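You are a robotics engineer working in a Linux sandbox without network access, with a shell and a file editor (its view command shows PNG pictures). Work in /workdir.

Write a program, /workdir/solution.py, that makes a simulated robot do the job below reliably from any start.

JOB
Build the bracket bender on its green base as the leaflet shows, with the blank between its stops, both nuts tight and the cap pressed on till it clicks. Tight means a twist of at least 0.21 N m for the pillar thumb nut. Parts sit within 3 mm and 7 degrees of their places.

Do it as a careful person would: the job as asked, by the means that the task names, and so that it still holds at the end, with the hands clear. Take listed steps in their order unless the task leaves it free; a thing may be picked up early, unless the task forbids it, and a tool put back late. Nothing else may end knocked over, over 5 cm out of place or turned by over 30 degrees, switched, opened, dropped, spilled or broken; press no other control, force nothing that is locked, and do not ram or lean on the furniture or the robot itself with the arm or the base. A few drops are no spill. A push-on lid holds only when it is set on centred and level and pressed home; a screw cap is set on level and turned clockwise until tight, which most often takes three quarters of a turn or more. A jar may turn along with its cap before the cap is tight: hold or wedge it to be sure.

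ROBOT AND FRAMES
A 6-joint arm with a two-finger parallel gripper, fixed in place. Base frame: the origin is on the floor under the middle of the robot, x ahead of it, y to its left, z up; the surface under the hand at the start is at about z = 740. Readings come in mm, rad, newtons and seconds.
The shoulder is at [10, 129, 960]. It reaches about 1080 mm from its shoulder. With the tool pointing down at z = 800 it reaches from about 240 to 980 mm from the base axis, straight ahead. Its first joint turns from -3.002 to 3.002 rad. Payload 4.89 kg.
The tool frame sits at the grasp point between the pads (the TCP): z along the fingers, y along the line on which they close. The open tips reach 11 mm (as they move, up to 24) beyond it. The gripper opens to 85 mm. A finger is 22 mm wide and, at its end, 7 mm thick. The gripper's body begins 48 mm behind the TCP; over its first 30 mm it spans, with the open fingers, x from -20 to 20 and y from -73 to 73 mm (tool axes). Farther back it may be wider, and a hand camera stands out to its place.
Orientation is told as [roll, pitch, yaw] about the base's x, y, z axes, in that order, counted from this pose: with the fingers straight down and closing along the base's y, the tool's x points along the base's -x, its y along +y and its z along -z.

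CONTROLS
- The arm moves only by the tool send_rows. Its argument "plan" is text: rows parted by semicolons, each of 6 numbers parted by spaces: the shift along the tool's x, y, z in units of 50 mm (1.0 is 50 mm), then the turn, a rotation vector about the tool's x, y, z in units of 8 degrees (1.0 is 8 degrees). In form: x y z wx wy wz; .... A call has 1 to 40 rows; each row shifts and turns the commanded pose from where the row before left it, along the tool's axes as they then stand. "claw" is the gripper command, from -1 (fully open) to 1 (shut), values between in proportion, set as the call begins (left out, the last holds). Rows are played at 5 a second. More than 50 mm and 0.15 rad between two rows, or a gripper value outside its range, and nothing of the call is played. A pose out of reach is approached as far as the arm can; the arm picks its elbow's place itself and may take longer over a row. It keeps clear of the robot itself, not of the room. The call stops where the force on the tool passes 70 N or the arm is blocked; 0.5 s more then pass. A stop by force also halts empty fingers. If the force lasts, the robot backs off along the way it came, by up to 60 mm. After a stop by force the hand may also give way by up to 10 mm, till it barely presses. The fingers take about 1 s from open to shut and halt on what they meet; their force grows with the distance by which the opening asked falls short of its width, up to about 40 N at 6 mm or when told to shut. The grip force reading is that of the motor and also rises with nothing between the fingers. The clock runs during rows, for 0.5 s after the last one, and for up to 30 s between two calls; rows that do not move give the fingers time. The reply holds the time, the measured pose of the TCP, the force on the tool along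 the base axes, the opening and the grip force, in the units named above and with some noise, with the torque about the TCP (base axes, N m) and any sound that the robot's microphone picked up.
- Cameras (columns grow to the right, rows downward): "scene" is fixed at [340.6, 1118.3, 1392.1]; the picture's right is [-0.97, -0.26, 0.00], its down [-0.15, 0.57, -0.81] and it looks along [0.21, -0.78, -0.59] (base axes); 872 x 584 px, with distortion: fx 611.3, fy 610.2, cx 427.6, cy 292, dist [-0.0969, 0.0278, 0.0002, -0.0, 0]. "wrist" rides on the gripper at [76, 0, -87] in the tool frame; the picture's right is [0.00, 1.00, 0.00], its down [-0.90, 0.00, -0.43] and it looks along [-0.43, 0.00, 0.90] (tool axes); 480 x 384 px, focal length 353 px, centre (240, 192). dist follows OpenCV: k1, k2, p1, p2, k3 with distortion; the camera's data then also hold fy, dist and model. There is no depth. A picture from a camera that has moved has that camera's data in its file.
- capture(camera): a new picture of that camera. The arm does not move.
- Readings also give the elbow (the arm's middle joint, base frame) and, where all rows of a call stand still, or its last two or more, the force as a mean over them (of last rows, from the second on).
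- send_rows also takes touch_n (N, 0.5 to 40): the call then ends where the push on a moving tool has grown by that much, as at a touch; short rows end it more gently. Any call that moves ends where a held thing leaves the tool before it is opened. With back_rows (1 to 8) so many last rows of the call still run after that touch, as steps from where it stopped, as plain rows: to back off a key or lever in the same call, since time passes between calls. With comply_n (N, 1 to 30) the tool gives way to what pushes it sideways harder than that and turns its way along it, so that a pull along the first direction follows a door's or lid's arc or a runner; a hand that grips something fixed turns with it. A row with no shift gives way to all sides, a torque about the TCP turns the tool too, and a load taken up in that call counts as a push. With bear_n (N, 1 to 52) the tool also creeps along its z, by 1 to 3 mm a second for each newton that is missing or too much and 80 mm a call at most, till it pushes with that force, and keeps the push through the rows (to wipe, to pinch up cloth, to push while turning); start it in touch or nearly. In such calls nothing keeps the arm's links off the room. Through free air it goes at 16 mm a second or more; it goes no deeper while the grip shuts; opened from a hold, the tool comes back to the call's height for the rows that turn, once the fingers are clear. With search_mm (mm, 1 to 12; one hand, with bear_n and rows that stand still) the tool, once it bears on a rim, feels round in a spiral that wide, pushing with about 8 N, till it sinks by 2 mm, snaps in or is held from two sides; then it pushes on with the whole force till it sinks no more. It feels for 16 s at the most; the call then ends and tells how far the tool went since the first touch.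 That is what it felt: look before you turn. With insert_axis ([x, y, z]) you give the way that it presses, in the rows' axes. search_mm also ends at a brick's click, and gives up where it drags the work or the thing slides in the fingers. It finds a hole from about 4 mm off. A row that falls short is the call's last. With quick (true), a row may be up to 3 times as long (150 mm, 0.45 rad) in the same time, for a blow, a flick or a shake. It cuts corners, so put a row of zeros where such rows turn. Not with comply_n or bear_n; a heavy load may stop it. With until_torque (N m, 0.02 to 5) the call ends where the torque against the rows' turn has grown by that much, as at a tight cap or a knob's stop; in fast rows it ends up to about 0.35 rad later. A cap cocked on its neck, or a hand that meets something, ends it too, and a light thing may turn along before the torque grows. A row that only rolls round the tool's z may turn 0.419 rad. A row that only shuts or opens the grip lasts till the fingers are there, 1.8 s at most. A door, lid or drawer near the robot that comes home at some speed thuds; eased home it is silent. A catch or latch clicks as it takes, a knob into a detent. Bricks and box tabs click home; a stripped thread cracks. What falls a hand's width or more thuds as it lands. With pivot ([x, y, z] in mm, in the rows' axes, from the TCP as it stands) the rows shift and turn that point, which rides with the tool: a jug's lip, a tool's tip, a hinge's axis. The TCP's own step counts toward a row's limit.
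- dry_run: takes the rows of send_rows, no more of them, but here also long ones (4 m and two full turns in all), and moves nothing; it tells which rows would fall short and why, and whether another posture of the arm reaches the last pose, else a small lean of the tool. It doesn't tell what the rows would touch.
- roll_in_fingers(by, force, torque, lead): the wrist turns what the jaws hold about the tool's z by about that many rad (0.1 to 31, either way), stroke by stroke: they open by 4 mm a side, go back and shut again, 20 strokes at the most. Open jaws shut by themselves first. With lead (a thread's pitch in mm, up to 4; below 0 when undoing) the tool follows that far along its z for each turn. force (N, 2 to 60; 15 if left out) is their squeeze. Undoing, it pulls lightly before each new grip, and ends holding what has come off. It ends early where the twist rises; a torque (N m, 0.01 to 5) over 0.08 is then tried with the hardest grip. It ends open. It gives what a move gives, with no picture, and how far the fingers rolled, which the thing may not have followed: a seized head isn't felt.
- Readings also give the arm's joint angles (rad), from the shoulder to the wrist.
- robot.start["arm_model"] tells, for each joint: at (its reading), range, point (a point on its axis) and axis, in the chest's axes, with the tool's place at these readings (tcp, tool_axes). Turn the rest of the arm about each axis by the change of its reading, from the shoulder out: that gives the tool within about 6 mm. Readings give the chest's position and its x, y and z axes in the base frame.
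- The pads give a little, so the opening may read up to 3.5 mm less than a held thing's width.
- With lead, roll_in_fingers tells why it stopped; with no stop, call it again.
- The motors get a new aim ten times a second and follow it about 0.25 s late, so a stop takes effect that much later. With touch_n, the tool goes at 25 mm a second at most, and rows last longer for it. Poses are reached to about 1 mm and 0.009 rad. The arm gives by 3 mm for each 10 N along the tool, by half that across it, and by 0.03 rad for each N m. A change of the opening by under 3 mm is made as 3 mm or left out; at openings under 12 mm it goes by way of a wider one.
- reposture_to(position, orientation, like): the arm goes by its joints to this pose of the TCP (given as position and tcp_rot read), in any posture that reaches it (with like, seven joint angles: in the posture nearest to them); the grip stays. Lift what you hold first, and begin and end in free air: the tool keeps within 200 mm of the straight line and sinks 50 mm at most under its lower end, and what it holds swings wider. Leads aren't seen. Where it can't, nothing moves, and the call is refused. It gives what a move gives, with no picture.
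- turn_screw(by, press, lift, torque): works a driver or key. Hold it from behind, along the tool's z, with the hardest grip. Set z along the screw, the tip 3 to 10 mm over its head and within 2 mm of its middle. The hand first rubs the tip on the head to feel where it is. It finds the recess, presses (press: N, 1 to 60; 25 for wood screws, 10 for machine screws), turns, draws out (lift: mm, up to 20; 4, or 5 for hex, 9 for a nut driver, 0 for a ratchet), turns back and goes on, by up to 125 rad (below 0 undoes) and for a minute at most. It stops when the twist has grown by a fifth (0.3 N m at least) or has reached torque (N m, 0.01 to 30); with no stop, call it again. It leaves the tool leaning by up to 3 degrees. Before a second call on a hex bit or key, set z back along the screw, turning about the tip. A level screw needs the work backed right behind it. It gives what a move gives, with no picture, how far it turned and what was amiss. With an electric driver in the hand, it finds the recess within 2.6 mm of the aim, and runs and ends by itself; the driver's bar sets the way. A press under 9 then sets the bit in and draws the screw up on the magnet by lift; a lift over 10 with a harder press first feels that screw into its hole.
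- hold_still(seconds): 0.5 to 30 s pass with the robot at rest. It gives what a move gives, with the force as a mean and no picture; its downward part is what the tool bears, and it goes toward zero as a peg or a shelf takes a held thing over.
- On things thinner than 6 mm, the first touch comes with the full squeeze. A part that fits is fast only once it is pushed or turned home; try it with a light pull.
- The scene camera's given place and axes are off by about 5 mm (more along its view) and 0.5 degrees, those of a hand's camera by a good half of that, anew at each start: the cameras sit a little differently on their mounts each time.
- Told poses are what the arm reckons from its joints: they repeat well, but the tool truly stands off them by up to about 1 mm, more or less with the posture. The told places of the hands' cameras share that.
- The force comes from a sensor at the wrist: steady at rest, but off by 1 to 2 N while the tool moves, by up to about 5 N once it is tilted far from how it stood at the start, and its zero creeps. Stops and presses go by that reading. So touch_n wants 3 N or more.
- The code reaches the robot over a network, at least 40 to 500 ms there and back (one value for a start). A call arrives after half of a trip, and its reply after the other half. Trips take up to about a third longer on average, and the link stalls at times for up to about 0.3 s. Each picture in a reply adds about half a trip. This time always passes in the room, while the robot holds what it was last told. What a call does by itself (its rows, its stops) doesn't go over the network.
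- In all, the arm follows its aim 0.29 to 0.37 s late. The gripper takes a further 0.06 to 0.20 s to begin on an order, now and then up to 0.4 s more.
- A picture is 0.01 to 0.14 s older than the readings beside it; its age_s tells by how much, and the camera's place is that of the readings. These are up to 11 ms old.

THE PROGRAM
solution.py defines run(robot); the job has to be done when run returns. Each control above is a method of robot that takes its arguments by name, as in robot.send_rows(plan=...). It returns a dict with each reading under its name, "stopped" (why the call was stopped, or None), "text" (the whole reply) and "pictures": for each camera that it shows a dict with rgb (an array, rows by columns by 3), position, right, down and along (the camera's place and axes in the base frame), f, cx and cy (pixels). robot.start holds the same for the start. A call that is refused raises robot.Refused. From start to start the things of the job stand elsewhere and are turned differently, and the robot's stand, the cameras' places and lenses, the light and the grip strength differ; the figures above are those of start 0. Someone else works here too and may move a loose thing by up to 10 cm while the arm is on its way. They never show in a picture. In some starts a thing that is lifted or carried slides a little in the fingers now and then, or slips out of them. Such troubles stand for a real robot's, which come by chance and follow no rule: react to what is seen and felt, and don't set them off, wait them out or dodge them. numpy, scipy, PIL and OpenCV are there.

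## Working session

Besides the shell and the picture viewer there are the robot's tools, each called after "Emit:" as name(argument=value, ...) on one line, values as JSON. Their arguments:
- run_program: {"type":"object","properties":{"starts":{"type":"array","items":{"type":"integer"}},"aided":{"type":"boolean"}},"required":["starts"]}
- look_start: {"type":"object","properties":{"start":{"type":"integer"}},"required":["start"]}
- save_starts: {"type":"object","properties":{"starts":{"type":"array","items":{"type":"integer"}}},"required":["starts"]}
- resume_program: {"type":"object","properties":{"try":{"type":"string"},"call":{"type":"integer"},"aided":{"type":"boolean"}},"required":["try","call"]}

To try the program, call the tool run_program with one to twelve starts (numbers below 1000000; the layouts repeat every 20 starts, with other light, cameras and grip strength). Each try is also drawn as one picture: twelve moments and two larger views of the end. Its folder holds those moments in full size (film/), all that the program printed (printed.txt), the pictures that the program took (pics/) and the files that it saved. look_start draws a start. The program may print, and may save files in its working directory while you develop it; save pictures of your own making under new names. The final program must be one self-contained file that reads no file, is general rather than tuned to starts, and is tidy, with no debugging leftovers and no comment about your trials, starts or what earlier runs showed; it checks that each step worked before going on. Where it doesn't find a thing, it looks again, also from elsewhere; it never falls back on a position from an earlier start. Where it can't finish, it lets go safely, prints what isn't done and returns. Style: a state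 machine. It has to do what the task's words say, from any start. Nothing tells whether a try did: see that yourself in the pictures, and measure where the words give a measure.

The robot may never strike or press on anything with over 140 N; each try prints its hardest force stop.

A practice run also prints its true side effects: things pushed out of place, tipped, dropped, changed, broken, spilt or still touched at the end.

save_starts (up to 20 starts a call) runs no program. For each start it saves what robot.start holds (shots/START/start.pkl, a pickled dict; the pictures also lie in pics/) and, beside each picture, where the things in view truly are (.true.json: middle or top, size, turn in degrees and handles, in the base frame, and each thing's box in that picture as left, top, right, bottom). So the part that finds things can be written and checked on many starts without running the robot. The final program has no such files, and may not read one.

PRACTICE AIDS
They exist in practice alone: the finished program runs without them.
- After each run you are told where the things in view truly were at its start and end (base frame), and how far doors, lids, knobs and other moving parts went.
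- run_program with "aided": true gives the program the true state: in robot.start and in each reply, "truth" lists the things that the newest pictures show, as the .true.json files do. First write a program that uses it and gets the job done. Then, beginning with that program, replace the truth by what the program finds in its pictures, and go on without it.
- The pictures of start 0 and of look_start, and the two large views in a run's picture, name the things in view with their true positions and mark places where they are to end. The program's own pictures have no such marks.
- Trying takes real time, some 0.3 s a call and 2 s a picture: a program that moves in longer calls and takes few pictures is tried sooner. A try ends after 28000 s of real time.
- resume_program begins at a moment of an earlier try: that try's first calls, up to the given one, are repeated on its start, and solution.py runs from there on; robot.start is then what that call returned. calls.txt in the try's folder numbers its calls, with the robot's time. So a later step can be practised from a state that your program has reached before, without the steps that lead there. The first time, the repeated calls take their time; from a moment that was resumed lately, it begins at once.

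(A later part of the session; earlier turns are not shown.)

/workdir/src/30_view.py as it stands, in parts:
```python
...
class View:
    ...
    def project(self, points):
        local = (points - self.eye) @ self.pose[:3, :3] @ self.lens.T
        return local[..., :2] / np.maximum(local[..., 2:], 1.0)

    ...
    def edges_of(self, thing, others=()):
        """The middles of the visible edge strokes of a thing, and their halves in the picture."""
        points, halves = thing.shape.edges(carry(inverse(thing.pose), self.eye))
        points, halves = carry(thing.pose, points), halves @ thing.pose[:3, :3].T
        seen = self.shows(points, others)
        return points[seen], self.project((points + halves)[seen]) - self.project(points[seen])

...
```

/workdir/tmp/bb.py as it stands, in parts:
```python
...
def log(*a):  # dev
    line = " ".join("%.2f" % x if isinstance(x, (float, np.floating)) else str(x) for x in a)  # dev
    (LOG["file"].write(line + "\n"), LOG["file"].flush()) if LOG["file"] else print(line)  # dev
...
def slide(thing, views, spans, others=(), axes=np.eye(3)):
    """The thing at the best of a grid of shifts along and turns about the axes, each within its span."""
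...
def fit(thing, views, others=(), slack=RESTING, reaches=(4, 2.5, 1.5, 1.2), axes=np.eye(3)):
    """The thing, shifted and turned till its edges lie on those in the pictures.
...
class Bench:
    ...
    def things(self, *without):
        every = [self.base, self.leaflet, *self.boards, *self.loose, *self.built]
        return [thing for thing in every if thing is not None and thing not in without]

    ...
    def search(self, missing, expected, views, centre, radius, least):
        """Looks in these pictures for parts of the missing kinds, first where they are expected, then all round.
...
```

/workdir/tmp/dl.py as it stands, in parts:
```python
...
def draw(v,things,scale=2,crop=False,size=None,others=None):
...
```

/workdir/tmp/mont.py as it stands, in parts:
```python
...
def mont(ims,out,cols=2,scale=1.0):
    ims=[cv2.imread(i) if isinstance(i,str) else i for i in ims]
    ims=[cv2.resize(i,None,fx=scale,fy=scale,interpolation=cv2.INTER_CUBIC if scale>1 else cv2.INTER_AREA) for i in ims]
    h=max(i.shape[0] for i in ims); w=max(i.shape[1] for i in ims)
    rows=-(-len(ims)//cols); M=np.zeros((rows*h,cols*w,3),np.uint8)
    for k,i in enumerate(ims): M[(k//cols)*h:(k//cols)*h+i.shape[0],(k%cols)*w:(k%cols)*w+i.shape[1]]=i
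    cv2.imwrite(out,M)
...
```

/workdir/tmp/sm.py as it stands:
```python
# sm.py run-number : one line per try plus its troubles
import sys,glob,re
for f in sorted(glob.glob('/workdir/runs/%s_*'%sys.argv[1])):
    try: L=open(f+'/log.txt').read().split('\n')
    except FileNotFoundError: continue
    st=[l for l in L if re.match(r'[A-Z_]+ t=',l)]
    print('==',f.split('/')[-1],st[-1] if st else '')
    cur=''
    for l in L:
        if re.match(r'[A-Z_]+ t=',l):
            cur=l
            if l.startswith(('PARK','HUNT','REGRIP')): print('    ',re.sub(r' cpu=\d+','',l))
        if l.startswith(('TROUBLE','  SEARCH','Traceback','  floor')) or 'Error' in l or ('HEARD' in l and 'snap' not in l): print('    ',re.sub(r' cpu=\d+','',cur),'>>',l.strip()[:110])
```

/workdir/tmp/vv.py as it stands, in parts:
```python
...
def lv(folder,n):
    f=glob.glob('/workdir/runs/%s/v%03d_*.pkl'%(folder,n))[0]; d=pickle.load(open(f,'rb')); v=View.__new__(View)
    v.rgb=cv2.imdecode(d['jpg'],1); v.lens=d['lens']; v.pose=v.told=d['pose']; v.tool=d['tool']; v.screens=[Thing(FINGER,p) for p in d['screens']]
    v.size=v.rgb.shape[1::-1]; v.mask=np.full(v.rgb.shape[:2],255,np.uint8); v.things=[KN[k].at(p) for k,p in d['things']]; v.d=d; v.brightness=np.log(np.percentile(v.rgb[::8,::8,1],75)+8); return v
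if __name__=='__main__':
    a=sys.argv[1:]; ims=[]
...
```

```bash
cd /workdir
python tmp/sm.py 018 | cut -c1-150 | awk '/^==/{n=0} {n++; if(n<=14)print}' | grep -v "HUNT" | head -80
```

```text
== 018_start60 FINISH t=2918 cpu=115 call=939
     INSERT t=175 call=65 dowel -40.00 >> SEARCH [ 0.06  0.42 -0.04]
     TAKE t=222 call=84 dowel 40.00 >> floor (0.20 -0.11 -10.02 | 0.1 0.3 0.2)
     TAKE t=222 call=84 dowel 40.00 >> TROUBLE the fingers met something beside the dowel
     TAKE t=303 call=115 dowel 40.00 >> TROUBLE the dowel does not come up
     PARK t=418 call=160 dowel 40.00
     PARK t=472 call=181 dowel 40.00
     PARK t=657 call=254 stop 61.40
     TAKE t=701 call=270 stop 61.40 >> floor (-0.71 0.22 1.43 | -0.0 -0.1 -0.0)
     PARK t=714 call=275 stop 61.40
     PARK t=947 call=361 spring -90.00
     PARK t=1053 call=398 spring 90.00
== 018_start61 FINISH t=1320 cpu=43 call=464
     BRING t=146 call=71 dowel 40.00 >> TROUBLE the arm did not arrive (stopped in row 19: the held thing left the tool)
     PARK t=217 call=106 dowel 40.00
     PARK t=262 call=127 dowel 40.00
     PARK t=723 call=331 bush 90.00
== 018_start62 WITHDRAW t=1411 cpu=76 call=675 washer 90.00
     INSERT t=292 call=134 stop 61.40 >> SEARCH [ 0.28 -0.27 -0.77]
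     PARK t=492 call=218 spring 90.00
     INSERT t=734 call=316 washer -90.00 >> SEARCH [-9.56  7.41 17.51]
     INSERT t=734 call=316 washer -90.00 >> TROUBLE the washer does not go in
     PARK t=757 call=326 washer -90.00
     STUDY t=768 call=332 washer -90.00 >> TROUBLE the washer is not where it was
     AIM t=1028 call=466 washer 90.00 >> TROUBLE the washer is not where it was
== 018_start64 FINISH t=1499 cpu=45 call=498
     BRING t=127 call=56 dowel -40.00 >> TROUBLE the arm did not arrive (stopped in row 4: the held thing left the tool)
     PARK t=516 call=227 spring -90.00
     PARK t=630 call=270 spring 90.00
     INSERT t=849 call=353 punch 0 >> SEARCH [-0.59  1.48  1.83]
     PARK t=1372 call=445 cap 0
     PARK t=1420 call=465 cap 0
== 018_start66 FINISH t=1296 cpu=50 call=441
     INSERT t=355 call=171 spring seat 90.00 >> SEARCH [-0.45 -0.59 16.59]
     PARK t=471 call=212 spring 90.00
     INSERT t=603 call=265 bush -90.00 >> SEARCH [-0.33 -0.53  0.53]
     PARK t=692 call=302 punch 0
     PARK t=737 call=322 punch 0
== 018_start67 WITHDRAW t=920 cpu=72 call=448 stop 61.40
     BRING t=250 call=110 stop -61.40 >> HEARD thud stopped in row 7: the held thing left the tool; the commanded pose is now the measured one
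     BRING t=250 call=110 stop -61.40 >> TROUBLE the arm did not arrive (stopped in row 7: the held thing left the tool)
     CHOOSE t=348 call=159 stop 61.40 >> TROUBLE there is no room to grip the stop
     CHOOSE t=398 call=184 stop 61.40 >> TROUBLE there is no room to grip the stop
     CHOOSE t=448 call=209 stop 61.40 >> TROUBLE there is no room to grip the stop
     CHOOSE t=498 call=234 stop 61.40 >> TROUBLE there is no room to grip the stop
     CHOOSE t=535 call=253 stop 61.40 >> TROUBLE there is no room to grip the stop
== 018_start71 FINISH t=1287 cpu=37 call=431
     PARK t=263 call=127 stop 61.40
     PARK t=311 call=148 stop 61.40
     PARK t=513 call=234 spring -90.00
== 018_start72 WITHDRAW t=895 cpu=74 call=392 plate 0
     INSERT t=262 call=122 stop 61.40 >> SEARCH [ 1.42 -1.85 -3.11]
     INSERT t=338 call=156 spring seat -90.00 >> SEARCH [-0.33 -0.16 16.18]
     PARK t=504 call=214 spring 90.00
     INSERT t=609 call=252 plate 0 >> SEARCH [-5.78 -6.56  3.32]
     CHECK t=637 call=259 plate 0 >> TROUBLE the plate is not in its place
== 018_start74 FINISH t=1739 cpu=79 call=557
     PARK t=448 call=182 dowel 40.00
     INSERT t=595 call=241 stop -61.40 >> SEARCH [-1.99  1.3  -3.39]
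     PARK t=805 call=324 spring -90.00
     PARK t=923 call=367 spring 90.00
== 018_start75 FINISH t=1273 cpu=42 call=420
     INSERT t=394 call=177 spring seat 90.00 >> SEARCH [ 1.38 -0.72 16.94]
     PARK t=444 call=195 spring -90.00
     PARK t=551 call=238 spring 90.00
     INSERT t=756 call=321 punch 0 >> SEARCH [-0.32 -0.55  0.8 ]
== 018_start76 WITHDRAW t=1206 cpu=87 call=552 blank 0
     INSERT t=205 call=95 die 0 >> SEARCH [ 0.12 -1.94 12.27]
     CHECK t=222 call=102 die 0 >> TROUBLE the die is not in its place
     PARK t=303 call=143 die 0
     INSERT t=355 call=164 die 0 >> SEARCH [-3.61  0.03  6.71]
     INSERT t=418 call=188 stop -61.40 >> SEARCH [-1.91  0.65  0.11]
     TAKE t=455 call=206 stop 61.40 >> TROUBLE the fingers did not shut on the stop
     RECOVER t=462 call=209 stop 61.40 >> TROUBLE the arm did not arrive (stopped in row 2: the held thing left the tool)
     TAKE t=505 call=232 stop 61.40 >> TROUBLE the fingers did not shut on the stop
     PARK t=564 call=261 stop 61.40
     PARK t=609 call=282 stop 61.40
== 018_start79 FINISH t=1298 cpu=37 call=426
     PARK t=448 call=199 spring -90.00
     PARK t=554 call=242 spring 90.00
```

```bash
cd /workdir; ex(){ awk -v a="call=$2 " -v b="call=$3 " 'index($0,a){p=1} index($0,b){p=0} p' runs/$1/log.txt | grep -vE "^   rival|polish" | sed 's/ cpu=[0-9]*//' | cut -c1-170; }; ex 018_start72 24[0-9] 999 | head -0; grep -n "plate" runs/018_start72/log.txt | head -5 | cut -c1-100; awk '/^AIM.*plate/{p=1} p' runs/018_start72/log.txt | sed 's/ cpu=[0-9]*//' | head -42 | cut -c1-170
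```

```text
46:  found plate (671.4 -97.1 763.1) L0.0 Y-89.7 0.73
328:CHOOSE t=582 cpu=30 call=243 plate 0
329:  plan plate (671.4 -97.1 763.1) L0.0 Y-89.7 slant None open 68 room 10.80 lean 0.00 0.16 short 
330:AIM t=582 cpu=30 call=243 plate 0
331:  aim plate (671.5 -97.6 763.1) L0.0 Y-89.5 0.63 (0.48 0.10 -0.02 | -0.0 0.0 0.2)
AIM t=582 call=243 plate 0
  aim plate (671.5 -97.6 763.1) L0.0 Y-89.5 0.63 (0.48 0.10 -0.02 | -0.0 0.0 0.2)
  [v049 aim]
TAKE t=589 call=246 plate 0
  at (0.52 -0.12 0.13 | 0.0 -0.2 0.2) 68.50
  shut 54.00 26.70 [0.6, 0.0, 2.9]
  lifted 54.00 [0.3, 0.1, -3.6] [0.0, 0.03, -0.01]
BRING t=601 call=250 plate 0
  load   0.18 [-0.31 -0.02 -0.2 ] [ 0.    0.01 -0.07] 54.00
  load * 0.22 [-0.29  0.1  -1.26] [ 0.01  0.02 -0.04] 54.00
  load   0.24 [ 0.37  0.43 -2.52] [-0.01  0.05 -0.05] 54.00
  [v050 load]
  stack 0.70 (0.17 0.32 -0.00 | 0.0 0.0 0.1) far 0.67 (0.28 1.21 -0.01 | 0.0 -0.0 -0.6)
INSERT t=609 call=252 plate 0
  start False (-0.73 -0.32 -0.11 | 0.2 -0.2 -0.2)
  bottom True [ 0.02 -0.07  3.42] 0.00 [0.7, 0.1, -2.3]
  bear [6.3, -4.1, 3.3] {'stopped': None, 'the tool went since the first touch': [-6.2, -6.3, -0.3]}
  SEARCH [-5.78 -6.56  3.32]
RELEASE t=634 call=257 plate 0
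CHECK t=637 call=259 plate 0
  stack 0.73 (0.10 0.49 -0.00 | -0.0 -0.0 -0.1) far 0.55 (-0.68 0.66 0.01 | -0.0 -0.0 0.1)
  check 0.21 (0.01 0.44 0.11 | 0.0 -0.0 0.1) raised 0.20 (0.28 0.48 -0.32 | 2.1 -0.2 0.0)
  [v051 check]
  stack 0.53 (-0.13 0.19 0.03 | 0.0 0.0 -0.0) far 0.45 (-0.96 2.01 0.00 | 0.0 -0.0 -0.1)
  check 0.25 (-0.03 0.17 -0.08 | 0.0 -0.0 -0.0) raised 0.25 (-0.03 0.23 -0.12 | 0.7 -0.1 0.0)
  [v052 check]
  [v053 check]
TROUBLE the plate is not in its place
RECOVER t=650 call=265 plate 0
REVIEW t=652 call=266 plate 0
  seek base 0.52 (-0.04 -0.05 0.01 | -0.0 0.0 -0.0)
  [v054 seek]
  check 0.25 (-0.00 0.27 -0.04 | -0.0 -0.0 0.1) raised 0.24 (-0.06 0.16 -0.10 | -0.6 -0.2 0.1)
  [v055 check]
  [v056 check]
CHOOSE t=664 call=272 plate 0
HUNT t=664 call=272 plate 0
  [v057 scan]
  [v058 scan]
  [v059 scan]
  [v060 scan]
  [v061 scan]
```

```bash
cd /workdir; awk '/^AIM.*washer/{p=1} p' runs/018_start62/log.txt | sed 's/ cpu=[0-9]*//' | head -34 | cut -c1-150; echo; awk '/^AIM.*die/{p=1} p' runs/018_start76/log.txt | sed 's/ cpu=[0-9]*//' | head -30 | cut -c1-150
```

```text
AIM t=715 call=308 washer -90.00
  aim washer (597.5 7.5 759.1) L0.0 Y-96.8 0.73 (0.36 -0.06 0.00 | 0.0 -0.0 -0.0)
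  [v063 aim]
TAKE t=720 call=310 washer -90.00
  at (-0.09 0.03 0.87 | 0.2 0.0 -0.2) 42.40
  shut 27.30 43.20 [0.2, 0.3, 0.1]
  lifted 26.70 [-0.2, 0.3, -1.1] [-0.06, -0.03, 0.01]
BRING t=730 call=314 washer -90.00
  load   0.41 [0.16 0.02 0.12] [-0.  0.  0.] 26.70
  load * 0.57 [0.09 0.   3.48] [ 0.   -0.01  0.  ] 26.70
  load   0.61 [1.65 0.05 0.96] [ 0.    0.06 -0.  ] 26.70
  [v064 load]
  stack 0.73 (0.02 -0.10 0.01 | 0.0 -0.0 -0.1) far 0.71 (0.04 0.24 0.00 | 0.0 0.0 0.2)
INSERT t=734 call=316 washer -90.00
  start False (0.29 -0.30 0.18 | 0.2 0.1 0.3)
  bottom True [-1.25  2.31 21.21] 0.00 [-2.7, 6.0, -1.5]
  bear [-1.5, 0.0, 6.6] {'stopped': None, 'the tool went since the first touch': [-7.6, 5.1, -2.8]}
  SEARCH [-9.56  7.41 17.51]
TROUBLE the washer does not go in
RECOVER t=749 call=321 washer -90.00
  seek base 0.67 (-0.23 0.57 -0.00 | 0.0 -0.0 -0.2)
  [v065 seek]
BRING t=754 call=324 washer -90.00
  load * 0.16 [0.21 0.   0.13] [-0. -0.  0.] 4.10
  load   0.13 [-0.06 -0.03  4.94] [-0.  0. -0.] 4.10
  load   0.09 [-4.64 -0.04 -2.59] [ -0. -12.  -0.] 4.10
  [v066 load]
PARK t=757 call=326 washer -90.00
  load * 0.19 [-0.01  0.01  0.01] [0. 0. 0.] 4.10
  load   0.18 [-0.   -0.01  1.23] [ 0. -0. -0.] 4.10
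  load   0.10 [-4.97  0.02  4.87] [-0.   12.29  0.  ] 4.10
  [v067 load]
  parked True washer (407.9 365.2 742.2) L0.0 Y16.4 0.00 [ 0.03 -0.35 17.9 ] [-0.1, 0.3, -0.8]
CHOOSE t=768 call=332 washer -90.00

AIM t=183 call=86 die 0
  aim die (666.9 602.5 760.5) L0.0 Y-89.8 0.65 (0.01 -0.53 0.01 | -0.0 -0.0 0.1)
  [v021 aim]
TAKE t=189 call=89 die 0
  at (0.40 -0.20 -2.05 | 0.7 0.1 -0.1) 65.70
  shut 56.10 36.20 [-3.2, -0.7, 2.9]
  lifted 56.10 [0.0, -0.1, -4.5] [0.11, -0.02, -0.03]
BRING t=201 call=93 die 0
  load   0.30 [ 0.52 -0.1  -0.66] [ 0.02 -0.08 -0.02] 56.10
  load   0.27 [-0.02 -0.01  3.41] [0.   0.05 0.02] 56.10
  load * 0.46 [ 2.49 -0.07 -4.34] [-0.04  0.92  0.29] 56.10
  [v022 load]
  stack 0.68 (0.42 0.16 -0.00 | -0.0 -0.0 0.2) far 0.73 (1.20 0.14 -0.00 | -0.0 0.0 0.2)
INSERT t=205 call=95 die 0
  start False (-0.48 -0.03 -0.72 | 0.2 0.2 -0.2)
  bottom True [ 0.42 -0.72 20.15] 0.00 [0.2, 0.3, -1.6]
  bear [0.0, 1.3, -0.7] {'stopped': 'stopped in row 5: it sank and bears again, or is held from two sides; the commanded pose is now the measured one'
  SEARCH [ 0.12 -1.94 12.27]
RELEASE t=220 call=100 die 0
CHECK t=222 call=102 die 0
  stack 0.59 (-0.51 0.11 -0.01 | -0.0 0.0 -0.1) far 0.53 (6.81 0.13 0.01 | 0.0 0.0 -0.1)
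  check 0.15 (0.11 -0.05 0.00 | -0.0 0.0 -0.4) raised 0.30 (-0.02 -0.19 43.87 | -0.1 1.5 -0.2)
  [v023 check]
  stack 0.57 (-0.21 -0.10 0.02 | -0.0 -0.0 -0.1) far 0.53 (-0.33 -0.44 -0.00 | 0.0 -0.0 -0.1)
  check 0.26 (-0.15 0.67 -0.16 | -0.0 0.0 -0.2) raised 0.34 (-0.13 0.38 16.29 | 1.0 0.4 0.4)
  [v024 check]
  [v025 check]
TROUBLE the die is not in its place
RECOVER t=238 call=110 die 0
REVIEW t=239 call=111 die 0
```

```bash
cd /workdir/tmp; python - <<'E'
from vv import *
ims=[]
for f,n,k in (('018_start72',50,1),('018_start62',64,1),('018_start76',22,1),('018_start72',52,1),('018_start62',63,1),('018_start76',24,1)):
    v=lv(f,n); im=draw(v,v.things[-k:],1.15); cv2.putText(im,f[-2:]+' v%d'%n,(3,14),0,.5,(0,0,255),1); ims.append(im)
mont(ims,'a.png',3)
E
```

```text
(no output)
```

View /workdir/tmp/a.png

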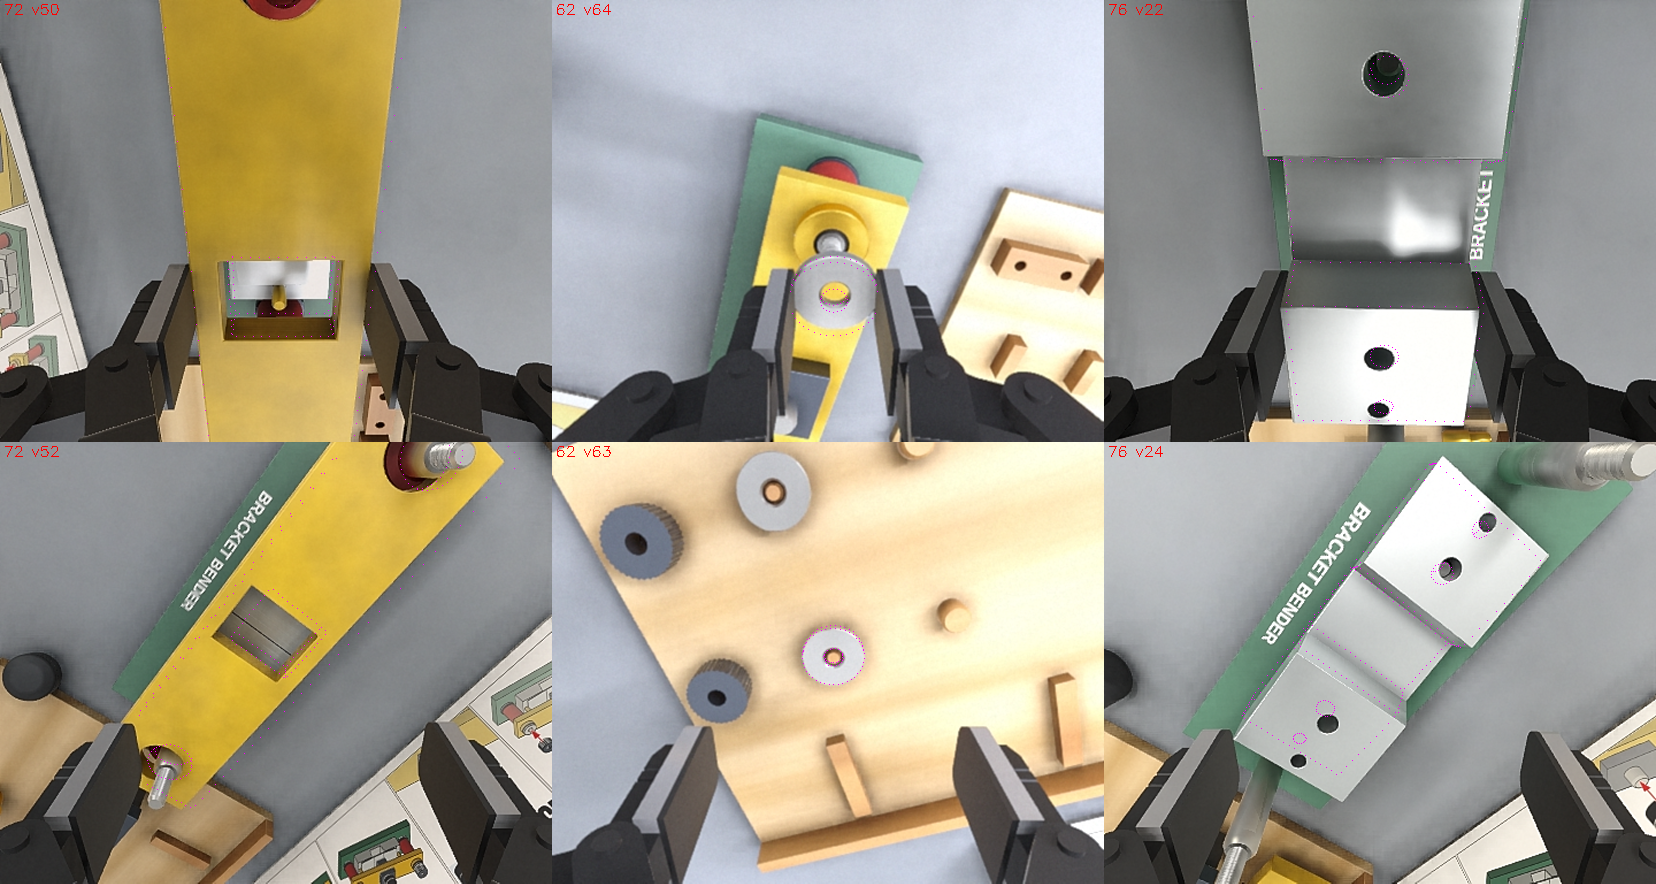

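```bash
cd /workdir; cat > tmp/ins.py <<'E'
import sys,glob,re,numpy as np,collections
def nums(s): return [float(x) for x in re.findall(r'-?\d+\.?\d*',s)]
rows=collections.defaultdict(list); n=0
for run in sys.argv[1:]:
  for f in sorted(glob.glob('/workdir/runs/%s_*/log.txt'%run)):
    loads=[]
    for l in open(f):
        m=re.match(r'([A-Z_]+) t=\d+ cpu=\d+ call=(\d+) ?([a-z ]*)',l)
        if m:
            st,call,kind=m[1],m[2],m[3].strip()
            if st=='BRING': loads=[]
        if l.startswith('  load') and st=='BRING': loads.append(l)
        if l.startswith('  bottom'):
            v=nums(l); best=[i for i,x in enumerate(loads) if '*' in x][0]; b=nums(loads[best]); n+=1
            late=v[2]-v[3]
            rows[kind].append(late)
            if best or (late>2.2 and kind not in('nut','cap')) or late>10 or np.hypot(v[0],v[1])>1.3:
                print(f.split('/')[3][1:3],f.split('/')[3][-3:].strip('t'),call,kind[-6:],'z%.1f xy%.1f F%.0f,%.0f'%(late,np.hypot(v[0],v[1]),np.hypot(*v[4:6]),v[6]),'|','tsw'[best],' '.join('%.2f'%nums(x)[0] for x in loads),'x%.1f z%.1f r%.0f'%(b[1],b[3],b[5]))
print(n)
for k,v in rows.items(): print(k,len(v),np.round(np.percentile(v,[5,50,90]),1),end='; ')
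E
python tmp/ins.py 017 018
```

```text
17 61 89 die z-1.0 xy0.9 F3,0 | w 0.22 0.25 0.54 x-0.8 z5.4 r7
17 61 137 blank z0.3 xy0.4 F1,-0 | w 0.82 0.74 0.87 x-0.7 z0.4 r-0
17 64 90 die z0.0 xy0.4 F1,1 | w 0.27 0.41 0.53 x2.0 z0.7 r0
17 64 138 blank z0.2 xy0.6 F0,5 | w 0.24 0.56 0.86 x2.1 z0.2 r0
17 66 138 blank z0.4 xy0.3 F0,0 | w 0.53 0.68 0.85 x1.0 z0.4 r0
17 66 171 g seat z17.2 xy1.2 F0,2 | w 0.53 0.56 0.72 x-1.6 z1.1 r-4
17 67 120 die z-0.3 xy0.5 F1,1 | w 0.36 0.36 0.53 x0.8 z1.1 r-2
17 67 136 stop z9.7 xy0.2 F1,2 | s 0.40 0.52 0.54 x-0.1 z1.9 r0
17 67 154 stop z10.9 xy0.7 F1,2 | t 0.49 0.47 0.55 x-0.1 z-0.1 r-0
17 67 172 blank z0.4 xy0.4 F1,1 | w 0.67 0.78 0.82 x1.2 z0.1 r0
17 67 188 g seat z0.8 xy0.6 F4,2 | s 0.58 0.66 0.67 x0.0 z1.2 r-0
17 67 205 g seat z62.0 xy0.4 F0,2 | w 0.37 0.35 0.62 x-3.2 z1.6 r-6
17 68 59 dowel z12.6 xy0.5 F1,1 | t 0.54 0.49 0.39 x0.1 z0.0 r0
17 69 80 dowel z13.1 xy0.6 F0,1 | t 0.63 0.64 0.57 x0.0 z0.1 r-0
17 69 98 die z-0.1 xy0.6 F1,-2 | w 0.31 0.35 0.53 x-0.3 z1.8 r-2
17 69 146 blank z-0.1 xy0.1 F1,-0 | w 0.67 0.74 0.82 x0.0 z0.8 r0
17 69 256 spring z-0.3 xy1.4 F3,2 | t 0.55 0.49 0.58 x-0.4 z-0.0 r0
17 69 273 plate z0.3 xy1.2 F2,4 | w 0.21 0.22 0.25 x-1.5 z3.2 r-2
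17 69 318 punch z2.3 xy0.4 F2,-2 | w 0.33 0.34 0.49 x1.6 z-0.5 r2
17 71 91 die z-0.5 xy0.8 F1,2 | w 0.29 0.41 0.48 x0.9 z2.5 r2
17 72 58 dowel z-1.7 xy0.4 F0,1 | s 0.59 0.76 0.72 x-0.0 z2.0 r0
17 72 90 die z-0.3 xy1.1 F0,-1 | w 0.38 0.36 0.50 x-0.4 z2.6 r-2
17 72 122 stop z-1.9 xy0.6 F3,2 | s 0.54 0.68 0.67 x-0.0 z1.9 r0
17 72 171 g seat z0.9 xy1.5 F6,2 | s 0.47 0.62 0.68 x-0.0 z2.7 r-0
17 72 188 spring z-0.7 xy0.9 F5,3 | s 0.38 0.52 0.48 x-0.1 z1.9 r0
17 76 131 die z-1.9 xy0.3 F2,-1 | w 0.26 0.26 0.32 x-1.2 z3.1 r0
17 76 273 stop z4.5 xy0.3 F2,0 | t 0.37 0.41 0.28 x-0.0 z-0.1 r0
17 79 150 blank z0.7 xy0.5 F1,7 | s 0.79 0.82 0.83 x-0.5 z-0.3 r0
18 60 65 dowel z12.1 xy0.7 F1,1 | s 0.56 0.63 0.60 x0.0 z-0.2 r-0
18 60 218 die z-0.6 xy0.5 F3,3 | w 0.37 0.37 0.45 x-0.2 z1.7 r-2
18 60 419 spring z-0.3 xy0.7 F1,4 | s 0.34 0.41 0.43 x-0.1 z1.9 r0
18 60 450 bush z10.8 xy1.1 F1,0 | t 0.58 0.61 0.60 x0.2 z0.3 r-0
18 60 482 bush z12.0 xy1.1 F1,1 | t 0.52 0.54 0.58 x0.0 z0.2 r0
18 60 514 bush z12.3 xy0.8 F0,1 | t 0.54 0.56 0.61 x0.1 z0.3 r-0
18 60 546 bush z8.9 xy0.5 F1,1 | w 0.43 0.48 0.59 x-2.9 z5.6 r-2
18 60 578 bush z11.4 xy0.8 F3,0 | t 0.54 0.55 0.60 x-0.2 z0.2 r0
18 60 610 bush z12.0 xy1.2 F2,1 | t 0.54 0.57 0.61 x0.2 z0.2 r0
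18 60 642 bush z11.9 xy0.9 F1,0 | t 0.42 0.46 0.56 x-0.1 z-0.1 r0
18 60 674 bush z12.1 xy0.6 F1,0 | t 0.44 0.46 0.52 x0.1 z0.1 r0
18 60 706 bush z10.3 xy0.9 F1,0 | s 0.39 0.49 0.56 x0.0 z2.1 r-0
18 60 738 bush z11.6 xy1.0 F4,0 | t 0.54 0.56 0.61 x0.1 z0.2 r-0
18 60 787 bush z8.6 xy1.2 F1,1 | w 0.41 0.41 0.61 x-2.5 z4.2 r-3
18 60 808 punch z2.1 xy0.8 F2,3 | w 0.29 0.28 0.36 x0.4 z-0.9 r-1
18 60 838 washer z9.2 xy0.7 F0,1 | w 0.60 0.63 0.76 x-1.3 z1.1 r-4
18 60 870 washer z17.9 xy0.6 F1,-0 | t 0.59 0.59 0.74 x0.1 z-0.0 r-0
18 60 927 cap z2.6 xy0.3 F1,2 | w 0.52 0.54 0.69 x0.0 z0.5 r3
18 61 212 blank z0.1 xy0.1 F1,4 | w 0.78 0.81 0.86 x-0.8 z-0.1 r0
18 61 296 plate z0.2 xy0.5 F1,4 | s 0.14 0.26 0.26 x-0.4 z3.1 r-0
18 61 352 bush z-0.0 xy0.3 F2,4 | s 0.44 0.56 0.60 x-0.1 z1.3 r-0
18 61 367 punch z2.1 xy1.2 F2,-2 | w 0.55 0.56 0.59 x0.7 z0.2 r2
18 62 134 stop z11.2 xy0.6 F1,1 | t 0.39 0.40 0.40 x-0.2 z-0.2 r0
18 62 256 plate z-0.1 xy0.2 F0,-3 | s 0.08 0.25 0.26 x0.0 z4.1 r0
18 62 316 washer z21.2 xy2.6 F7,-2 | s 0.41 0.57 0.61 x0.1 z3.5 r-0
18 64 124 die z-0.1 xy0.1 F1,4 | w 0.31 0.41 0.56 x2.0 z0.2 r-0
18 64 172 blank z0.4 xy0.2 F1,0 | w 0.59 0.64 0.88 x1.6 z0.4 r0
18 64 188 g seat z1.2 xy0.6 F1,0 | s 0.41 0.65 0.72 x0.1 z3.7 r-0
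18 64 308 plate z0.5 xy0.2 F0,-1 | s 0.21 0.23 0.24 x-0.3 z1.3 r-0
18 64 353 punch z32.7 xy0.3 F0,-2 | w 0.33 0.34 0.41 x1.0 z-0.6 r3
18 66 74 dowel z-1.5 xy0.2 F2,6 | s 0.50 0.72 0.67 x-0.0 z3.5 r-0
18 66 90 die z-1.0 xy0.3 F0,-0 | s 0.44 0.47 0.44 x0.1 z1.2 r-0
18 66 138 blank z0.1 xy0.3 F1,1 | w 0.58 0.85 0.90 x0.1 z1.6 r-0
18 66 171 g seat z16.7 xy1.2 F4,2 | w 0.54 0.53 0.71 x-2.1 z3.0 r-5
18 66 265 bush z7.8 xy0.2 F0,-0 | t 0.51 0.50 0.54 x-0.1 z0.0 r-0
18 66 344 punch z0.2 xy0.8 F1,1 | w 0.42 0.43 0.47 x-0.9 z1.0 r0
18 67 96 die z-0.3 xy0.1 F1,0 | w 0.42 0.44 0.56 x1.3 z-2.0 r-0
18 71 91 die z-0.1 xy0.8 F1,0 | w 0.36 0.43 0.50 x1.1 z0.6 r-0
18 71 185 blank z1.1 xy0.4 F1,0 | w 0.72 0.81 0.85 x1.1 z0.2 r-0
18 71 272 spring z-0.9 xy0.8 F3,2 | s 0.27 0.42 0.38 x-0.1 z1.9 r-0
18 71 289 plate z0.8 xy0.7 F2,4 | w 0.13 0.27 0.30 x1.6 z2.3 r-1
18 71 334 punch z2.0 xy0.7 F4,3 | w 0.22 0.33 0.54 x0.3 z-1.8 r1
18 72 58 dowel z-1.2 xy0.1 F3,1 | s 0.55 0.64 0.66 x0.0 z1.3 r0
18 72 106 stop z-0.3 xy0.5 F2,8 | s 0.54 0.63 0.69 x-0.1 z-1.1 r0
18 72 122 stop z9.1 xy0.3 F1,0 | s 0.41 0.54 0.63 x-0.1 z1.9 r0
18 72 140 blank z-0.1 xy0.4 F0,0 | w 0.70 0.74 0.87 x-0.1 z1.1 r-0
18 72 156 g seat z15.9 xy1.6 F1,1 | w 0.41 0.60 0.74 x0.1 z3.9 r-3
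18 72 192 spring z-1.1 xy0.1 F4,3 | s 0.37 0.47 0.45 x0.0 z2.0 r0
18 72 252 plate z3.4 xy0.1 F1,-2 | s 0.18 0.22 0.24 x-0.3 z-1.3 r0
18 74 219 die z-1.2 xy0.6 F1,-1 | w 0.20 0.21 0.28 x-0.9 z3.6 r-6
18 74 241 stop z10.7 xy0.1 F1,1 | t 0.42 0.32 0.46 x-0.0 z-0.0 r-0
18 74 275 blank z-1.1 xy0.7 F0,0 | w 0.61 0.61 0.70 x-0.3 z0.4 r-0
18 74 405 plate z0.1 xy0.8 F2,3 | w 0.15 0.14 0.21 x-0.7 z1.5 r-3
18 74 445 bush z-1.2 xy1.2 F4,2 | w 0.38 0.39 0.54 x-2.4 z2.3 r-4
18 74 460 punch z1.6 xy0.3 F1,4 | s 0.41 0.43 0.45 x0.1 z-1.1 r-0
18 74 475 washer z-1.3 xy1.9 F4,2 | w 0.51 0.53 0.68 x-2.4 z2.7 r-5
18 74 490 washer z-0.9 xy1.1 F3,1 | w 0.52 0.56 0.73 x-2.4 z2.1 r-5
18 75 96 die z0.1 xy0.2 F2,4 | w 0.48 0.47 0.56 x-1.1 z0.5 r-0
18 75 144 blank z0.4 xy0.9 F0,0 | w 0.63 0.63 0.82 x-1.1 z-0.6 r0
18 75 160 g seat z1.2 xy1.4 F0,0 | w 0.49 0.58 0.74 x-3.1 z2.6 r-3
18 75 177 g seat z15.6 xy1.9 F1,1 | w 0.36 0.43 0.73 x-3.6 z2.4 r-4
18 75 276 plate z0.2 xy0.5 F0,1 | s 0.12 0.24 0.26 x0.1 z3.5 r0
18 75 291 bush z0.3 xy0.2 F2,5 | s 0.44 0.55 0.57 x0.0 z1.3 r-0
18 75 321 punch z32.1 xy0.4 F1,-2 | w 0.31 0.41 0.45 x1.5 z0.6 r3
18 76 95 die z20.1 xy0.8 F0,-2 | w 0.30 0.27 0.46 x2.5 z-4.3 r1
18 76 164 die z7.7 xy0.2 F1,-2 | w 0.20 0.26 0.31 x1.2 z0.9 r-0
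18 76 188 stop z12.1 xy0.2 F1,1 | t 0.47 0.42 0.45 x0.0 z-0.0 r0
18 76 358 stop z13.9 xy0.9 F0,2 | s 0.49 0.57 0.59 x0.0 z7.3 r-0
18 76 376 blank z3.7 xy0.2 F0,1 | t 0.67 0.67 0.59 x-0.1 z0.5 r0
18 79 90 die z0.1 xy0.3 F2,1 | w 0.37 0.32 0.56 x0.0 z2.3 r-2
18 79 280 plate z0.8 xy0.9 F3,4 | w 0.13 0.22 0.25 x1.4 z2.2 r-0
289
dowel 46 [-1.2 -0.2  0.4]; die 23 [-1.2 -0.1  0.3]; stop 42 [-1.1 -0.4 10.6]; blank 19 [-0.2  0.3  0.8]; spring seat 36 [-0.2  1.  15.7]; spring 26 [-1.1  0.2  0.8]; plate 10 [0.  0.4 1.4]; bush 29 [-0.1  0.8 12. ]; punch 10 [ 0.7  2.  32.2]; washer 21 [-0.9  0.   9.2]; nut 18 [6.6 7.1 7.5]; cap 9 [2.  2.6 2.9]; 
```

```bash
cd /workdir/tmp; cat > t45.py <<'E'
from vv import *
import re
def find(folder,call,name='load'):
    L=open('/workdir/runs/%s/log.txt'%folder).read().split('\n'); i=[k for k,l in enumerate(L) if l.startswith('INSERT') and 'call=%d '%call in l][0]
    return int([re.search(r'v(\d+) '+name,l)[1] for l in L[:i] if re.search(r'v(\d+) '+name,l)][-1])
def crop(v,t,ref,S=6,R=58):
    c=v.project(ref.middle); lo=(c-R).astype(int); im=cv2.resize(cv2.getRectSubPix(v.rgb[...,::-1].copy(),(2*R,2*R),tuple(map(float,lo+R-.5))),None,fx=S/2,fy=S/2,interpolation=cv2.INTER_CUBIC)
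    if t is not None:
        for p in (v.project(v.edges_of(t)[0])-lo+.5)*S/2: cv2.circle(im,tuple(int(x) for x in p),1,(255,0,255),-1)
    return im
if __name__=='__main__':
  ims=[]
  for folder,call in (('018_start74',475),('018_start75',177),('018_start74',445)):
    v=lv(folder,find(folder,call)); held=v.things[-1]; axes=v.tool[:3,:3]
    w=fit(slide(held,[v],(5,0,8,0,.25,0),axes=axes),[v],slack=(2,.3,2,.002,.1,.004),axes=axes)
    ims+=[crop(v,None,held,7),crop(v,held,held,7),crop(v,w,held,7)]
  mont(ims,'a.png',3)
E
python t45.py
```

```text
(no output)
```

View /workdir/tmp/a.png

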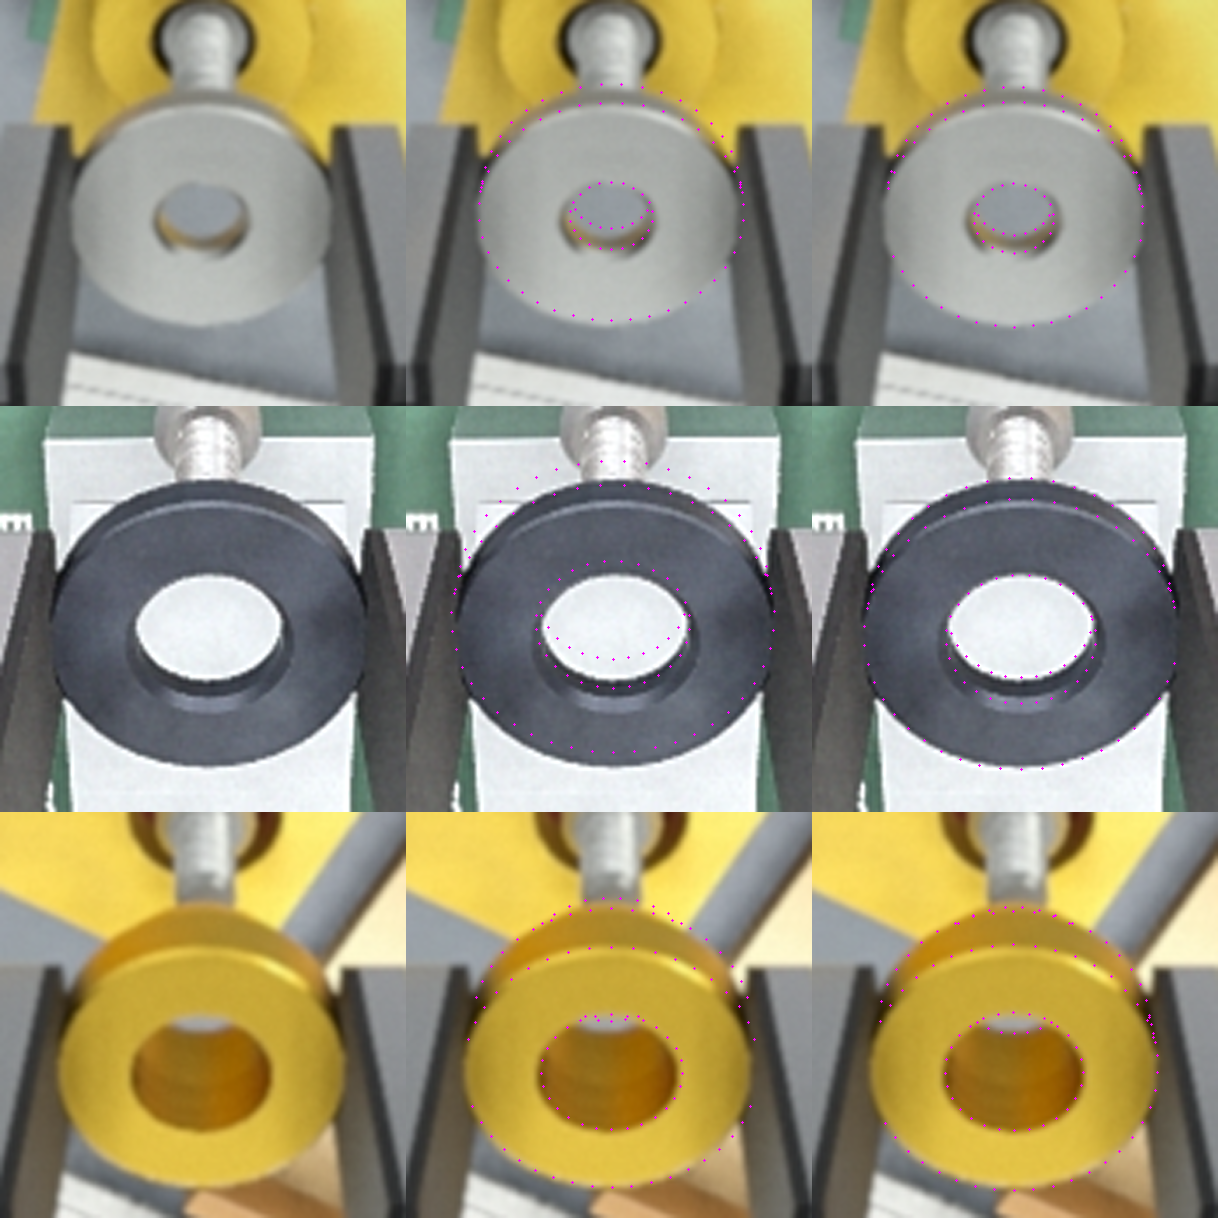

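```bash
cd /workdir
f(){ sed 's/ cpu=[0-9]*//' runs/$1/log.txt | awk -v a="call=$2 " -v b="call=$3 " 'index($0,a){p=1} index($0,b){p=0} p' | grep -E "$4" | cut -c1-${5:-140}; }
echo 60; grep -E "^(AIM|CHECK).*plate" runs/018_start60/log.txt | head -2;  f 018_start60 428 470 "^  (check|bottom|SEARCH|load \*)|TROUB"
echo 60w; f 018_start60 830 880 "^  (check|bottom|SEARCH)|TROUB"
echo 64cap; f 018_start64 430 490 "^  (plan|study|parked|load \*|shut)|TROUB" 150
echo 66punch; f 018_start66 285 345 "^  (plan|study|parked|load \*|shut)|TROUB" 150
echo 76; grep -B1 -A3 -m1 "HUNT.*call=5[0-9][0-9]" runs/018_start76/log.txt | cut -c1-100; tail -n 26 runs/018_start76/replies.txt | head -6 | cut -c1-520
```

```text
60
AIM t=1138 cpu=71 call=427 plate 0
60w
  bottom True [0.56 0.38 9.24] 0.00 [0.2, 0.1, 1.2]
  SEARCH [1.67 1.87 6.21]
  check 0.45 (0.24 0.17 0.07 | 0.0 0.0 -0.0) raised 0.79 (-0.09 0.33 8.62 | 0.5 -2.9 0.0)
  check 0.43 (-0.17 0.03 0.04 | 0.0 0.0 -0.0) raised 0.75 (-0.21 0.51 8.22 | 0.7 -2.3 -0.0)
TROUBLE the washer is not in its place
  check 0.40 (-0.17 0.03 -0.03 | -0.0 -0.0 -0.0) raised 0.71 (-1.02 0.21 7.55 | -1.0 -2.4 -0.0)
  bottom True [-0.6  -0.03 18.37] 0.50 [-0.9, -0.5, -0.3]
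  SEARCH [-2.43  0.8  -0.2 ]
  check 0.60 (-0.56 0.63 -0.28 | -0.0 0.0 -0.0) raised 0.50 (-0.03 0.65 -2.43 | 0.8 -1.7 -0.0)
  bottom True [-0.35 -0.14  7.01] 0.00 [-0.5, -0.2, 0.4]
  check 0.70 (-0.51 -0.31 -0.23 | -0.0 -0.0 0.0) raised 0.71 (-0.03 -0.35 -1.06 | -0.2 -0.7 -0.0)
  bottom True [-0.75  0.66  6.97] 0.00 [-1.3, -1.5, 0.4]
  check 0.68 (-0.78 0.35 -0.35 | -0.0 -0.0 -0.0) raised 0.68 (0.04 0.18 -1.69 | -0.5 -1.4 -0.0)
  bottom True [ 0.2  -0.21  2.64] 0.00 [-0.9, -1.1, 1.8]
  check 0.62 (0.25 0.01 0.15 | -0.0 0.0 0.0) raised 0.71 (-0.43 -0.14 0.86 | -0.7 3.3 -0.0)
64cap
  study cap (550.3 313.3 753.6) L151.3 Y-46.6 0.62
  plan cap (550.3 313.3 753.6) L151.3 Y-46.6 slant 1.57 open 43.60 room 4.48 lean 51.08 15.00 short 0.00 load [ 5.8   2.89 19.56]
  shut 26.40 31.20 [-3.0, -1.2, 0.1]
  load * 0.28 [-0.05  0.    0.02] [-0.   -0.01 -0.  ] 26.40
  parked True cap (339.5 356.6 756.3) L90.0 Y-14.0 0.00 [-0.16  0.23  0.49] [0.5, -0.3, 1.6]
  study cap (334.7 356.1 755.9) L90.0 Y164.9 0.72
  plan cap (334.7 356.1 755.9) L90.0 Y164.9 slant 0.00 open 43.60 room 11.00 lean 45.00 45.00 short 0.00 load [-10.78   0.    26.71]
  shut 26.00 31.00 [0.0, -0.8, 1.8]
  load * 0.32 [0.09 0.   0.12] [ 0.   -0.01  0.  ] 26.00
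  parked True cap (339.5 356.6 751.8) L0.0 Y81.9 0.00 [0.43 0.46 1.68] [-1.7, -1.5, 1.3]
  study cap (339.1 355.8 751.4) L0.0 Y-93.4 0.69
  plan cap (339.1 355.8 751.4) L0.0 Y-93.4 slant None open 43.60 room 12.00 lean 0.00 0.12 short 0.00 load [ 0.    0.   27.67]
  shut 26.00 30.80 [-0.7, -1.0, 1.9]
  load * 0.63 [-0.21 -0.05 -0.08] [0.01 0.01 0.  ] 29.60
66punch
  study punch (584.5 122.6 765.5) L82.0 Y88.3 0.54
  plan punch (584.5 122.6 765.5) L82.0 Y88.3 slant 1.43 open 57.80 room 12.00 lean 29.59 0.00 short 0.00 load [-29.86  -0.    18.82]
  shut 44.40 31.40 [0.8, -1.6, 1.8]
  load * 0.48 [ 0.39 -0.35 -1.5 ] [-0.01 -3.28 -0.14] 44.40
  parked True punch (393.8 245.5 759.1) L82.0 Y150.9 0.00 [-0.2   0.47  4.75] [-0.4, -0.6, -2.2]
  study punch (393.2 245.9 759.3) L90.0 Y151.3 0.68
  plan punch (393.2 245.9 759.3) L90.0 Y151.3 slant 0.00 open 57.80 room 12.00 lean 55.00 35.00 short 0.00 load [16.58  0.   38.3 ]
  shut 44.00 31.60 [-1.0, -0.2, 4.2]
  load * 0.47 [ 2.46 -0.42  0.03] [-0.01 -0.7  -0.03] 44.00
  parked True punch (393.8 245.5 767.0) L0.0 Y36.4 0.00 [0.36 0.52 0.45] [-0.8, 0.0, 0.8]
  study punch (395.0 244.1 766.5) L0.0 Y35.9 0.70
  plan punch (395.0 244.1 766.5) L0.0 Y35.9 slant None open 49.60 room 12.00 lean 0.00 0.06 short 0.00 load [-0.  -0.  57.6]
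  shut 35.90 32.10 [0.2, -0.7, 0.9]
  load * 0.47 [-0.9   0.46  1.03] [0.02 0.36 0.04] 35.90
  plan washer (597.2 -91.5 758.6) L0.0 Y-93.4 slant None open 42 room 12.00 lean 0.00 0.06 short 0.00 load [-0.    0.   23.82]
  shut 28.10 31.50 [-0.9, 0.7, 0.8]
  load * 0.76 [-0.38  0.07 -0.24] [-0.   -0.01  0.  ] 28.10
  plan washer (525.2 -91.5 758.3) L0.0 Y-94.1 slant None open 42 room 12.00 lean 0.00 0.06 short 0.00 load [ 0.    0.   23.82]
  shut 28.10 32.20 [-0.8, -0.5, 1.4]
  load * 0.69 [-0.23  0.07 -0.17] [ 0.   -0.01  0.  ] 28.10
  plan nut (597.2 -147.6 757.0) L0.0 Y-95.2 slant None open 42 room 12.00 lean 0.00 0.06 short 0.00 load [ 0.   -0.   29.77]
  shut 27.80 31.60 [-0.1, -0.1, 1.7]
  load * 0.66 [-0.38  0.01 -0.16] [-0.  0.  0.] 27.80
  plan nut (536.1 -161.6 757.1) L0.0 Y-0.0 slant None open 42 room 12.00 lean 0.00 0.06 short 0.00 load [ 0.    0.   29.77]
  shut 27.40 31.80 [-0.4, 0.0, 1.2]
  load * 0.53 [-0.52  0.18 -0.2 ] [0.03 0.01 0.  ] 27.40
  plan cap (538.4 19.6 759.8) L0.0 Y-0.1 slant None open 43.60 room 12.00 lean 0.00 0.06 short 0.00 load [-0.    0.   27.67]
  shut 25.90 31.80 [-0.5, -0.1, 1.4]
  load * 0.61 [-0.31  0.13 -0.06] [-0.02  0.    0.  ] 29.60
76
CHOOSE t=1196 cpu=87 call=541 blank 0
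HUNT t=1196 cpu=87 call=541 blank 0
  no place to look from [ 24.06 146.36 749.81]
TROUBLE the arm did not arrive (out of reach)
RECOVER t=1197 cpu=87 call=543 blank 0
539 send_rows {'plan': 20, 'claw': -1.0}
   time_s: 1193.9 | position: [164.9, 250.2, 860.1] | tcp_rot: [-0.086, 0.291, 0.888] | ft_force: [-0.7, 0.5, 0.2] | mean force: [-0.4, 0.33, 0.22] | ft_torque: [-0.03, -0.07, 0.06] | width: 85.2 | grip_force: 0.1 | joint angles: [0.773, -0.173, 0.0, 2.468, 2.014, 1.688, -0.11] | elbow: [2.8, -45.9, 1379.0] | joints allow a turn about the tool's z of: [3.142, -2.793] | chest position: [-0.1, -0.0, 960.1] | chest axes: [[1.0, 0.0, 0.0], [0.0, 1.0, 0.0], [0.0, 0.0, 1.0]]
541 send_rows {'plan': 2}
   time_s: 1195.5 | position: [169.7, 262.5, 903.4] | tcp_rot: [-0.086, 0.291, 0.888] | ft_force: [-0.1, 0.3, -0.1] | ft_torque: [-0.03, 0.0, 0.01] | width: 85.2 | grip_force: 0.1 | joint angles: [0.791, -0.227, 0.0, 2.368, 1.861, 1.684, -0.094] | elbow: [-11.9, -62.9, 1374.0] | joints allow a turn about the tool's z of: [3.142, -2.967] | chest position: [-0.1, -0.0, 960.1] | chest axes: [[1.0, 0.0, 0.0], [0.0, 1.0, 0.0], [0.0, 0.0, 1.0]]
543 send_rows {'plan': 14, 'claw': -1.0}
   time_s: 1197.1 | position: [154.1, 245.9, 909.4] | tcp_rot: [-0.147, 0.258, 0.663] | ft_force: [0.0, 1.3, 0.5] | ft_torque: [-0.15, 0.03, 0.02] | width: 85.2 | grip_force: 0.1 | joint angles: [0.789, -0.309, 0.0, 2.407, 1.822, 1.684, 0.122] | elbow: [-36.0, -87.0, 1365.2] | out of reach, approached as far as the arm can: row 3 (row 3: the arm would meet the robot's body; short by 4.0 mm and 0.035 rad) | joints allow a turn about the tool's z of: [2.793, -3.142] | chest position: [-0.1, -0.0, 960.1] | chest axes:
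```

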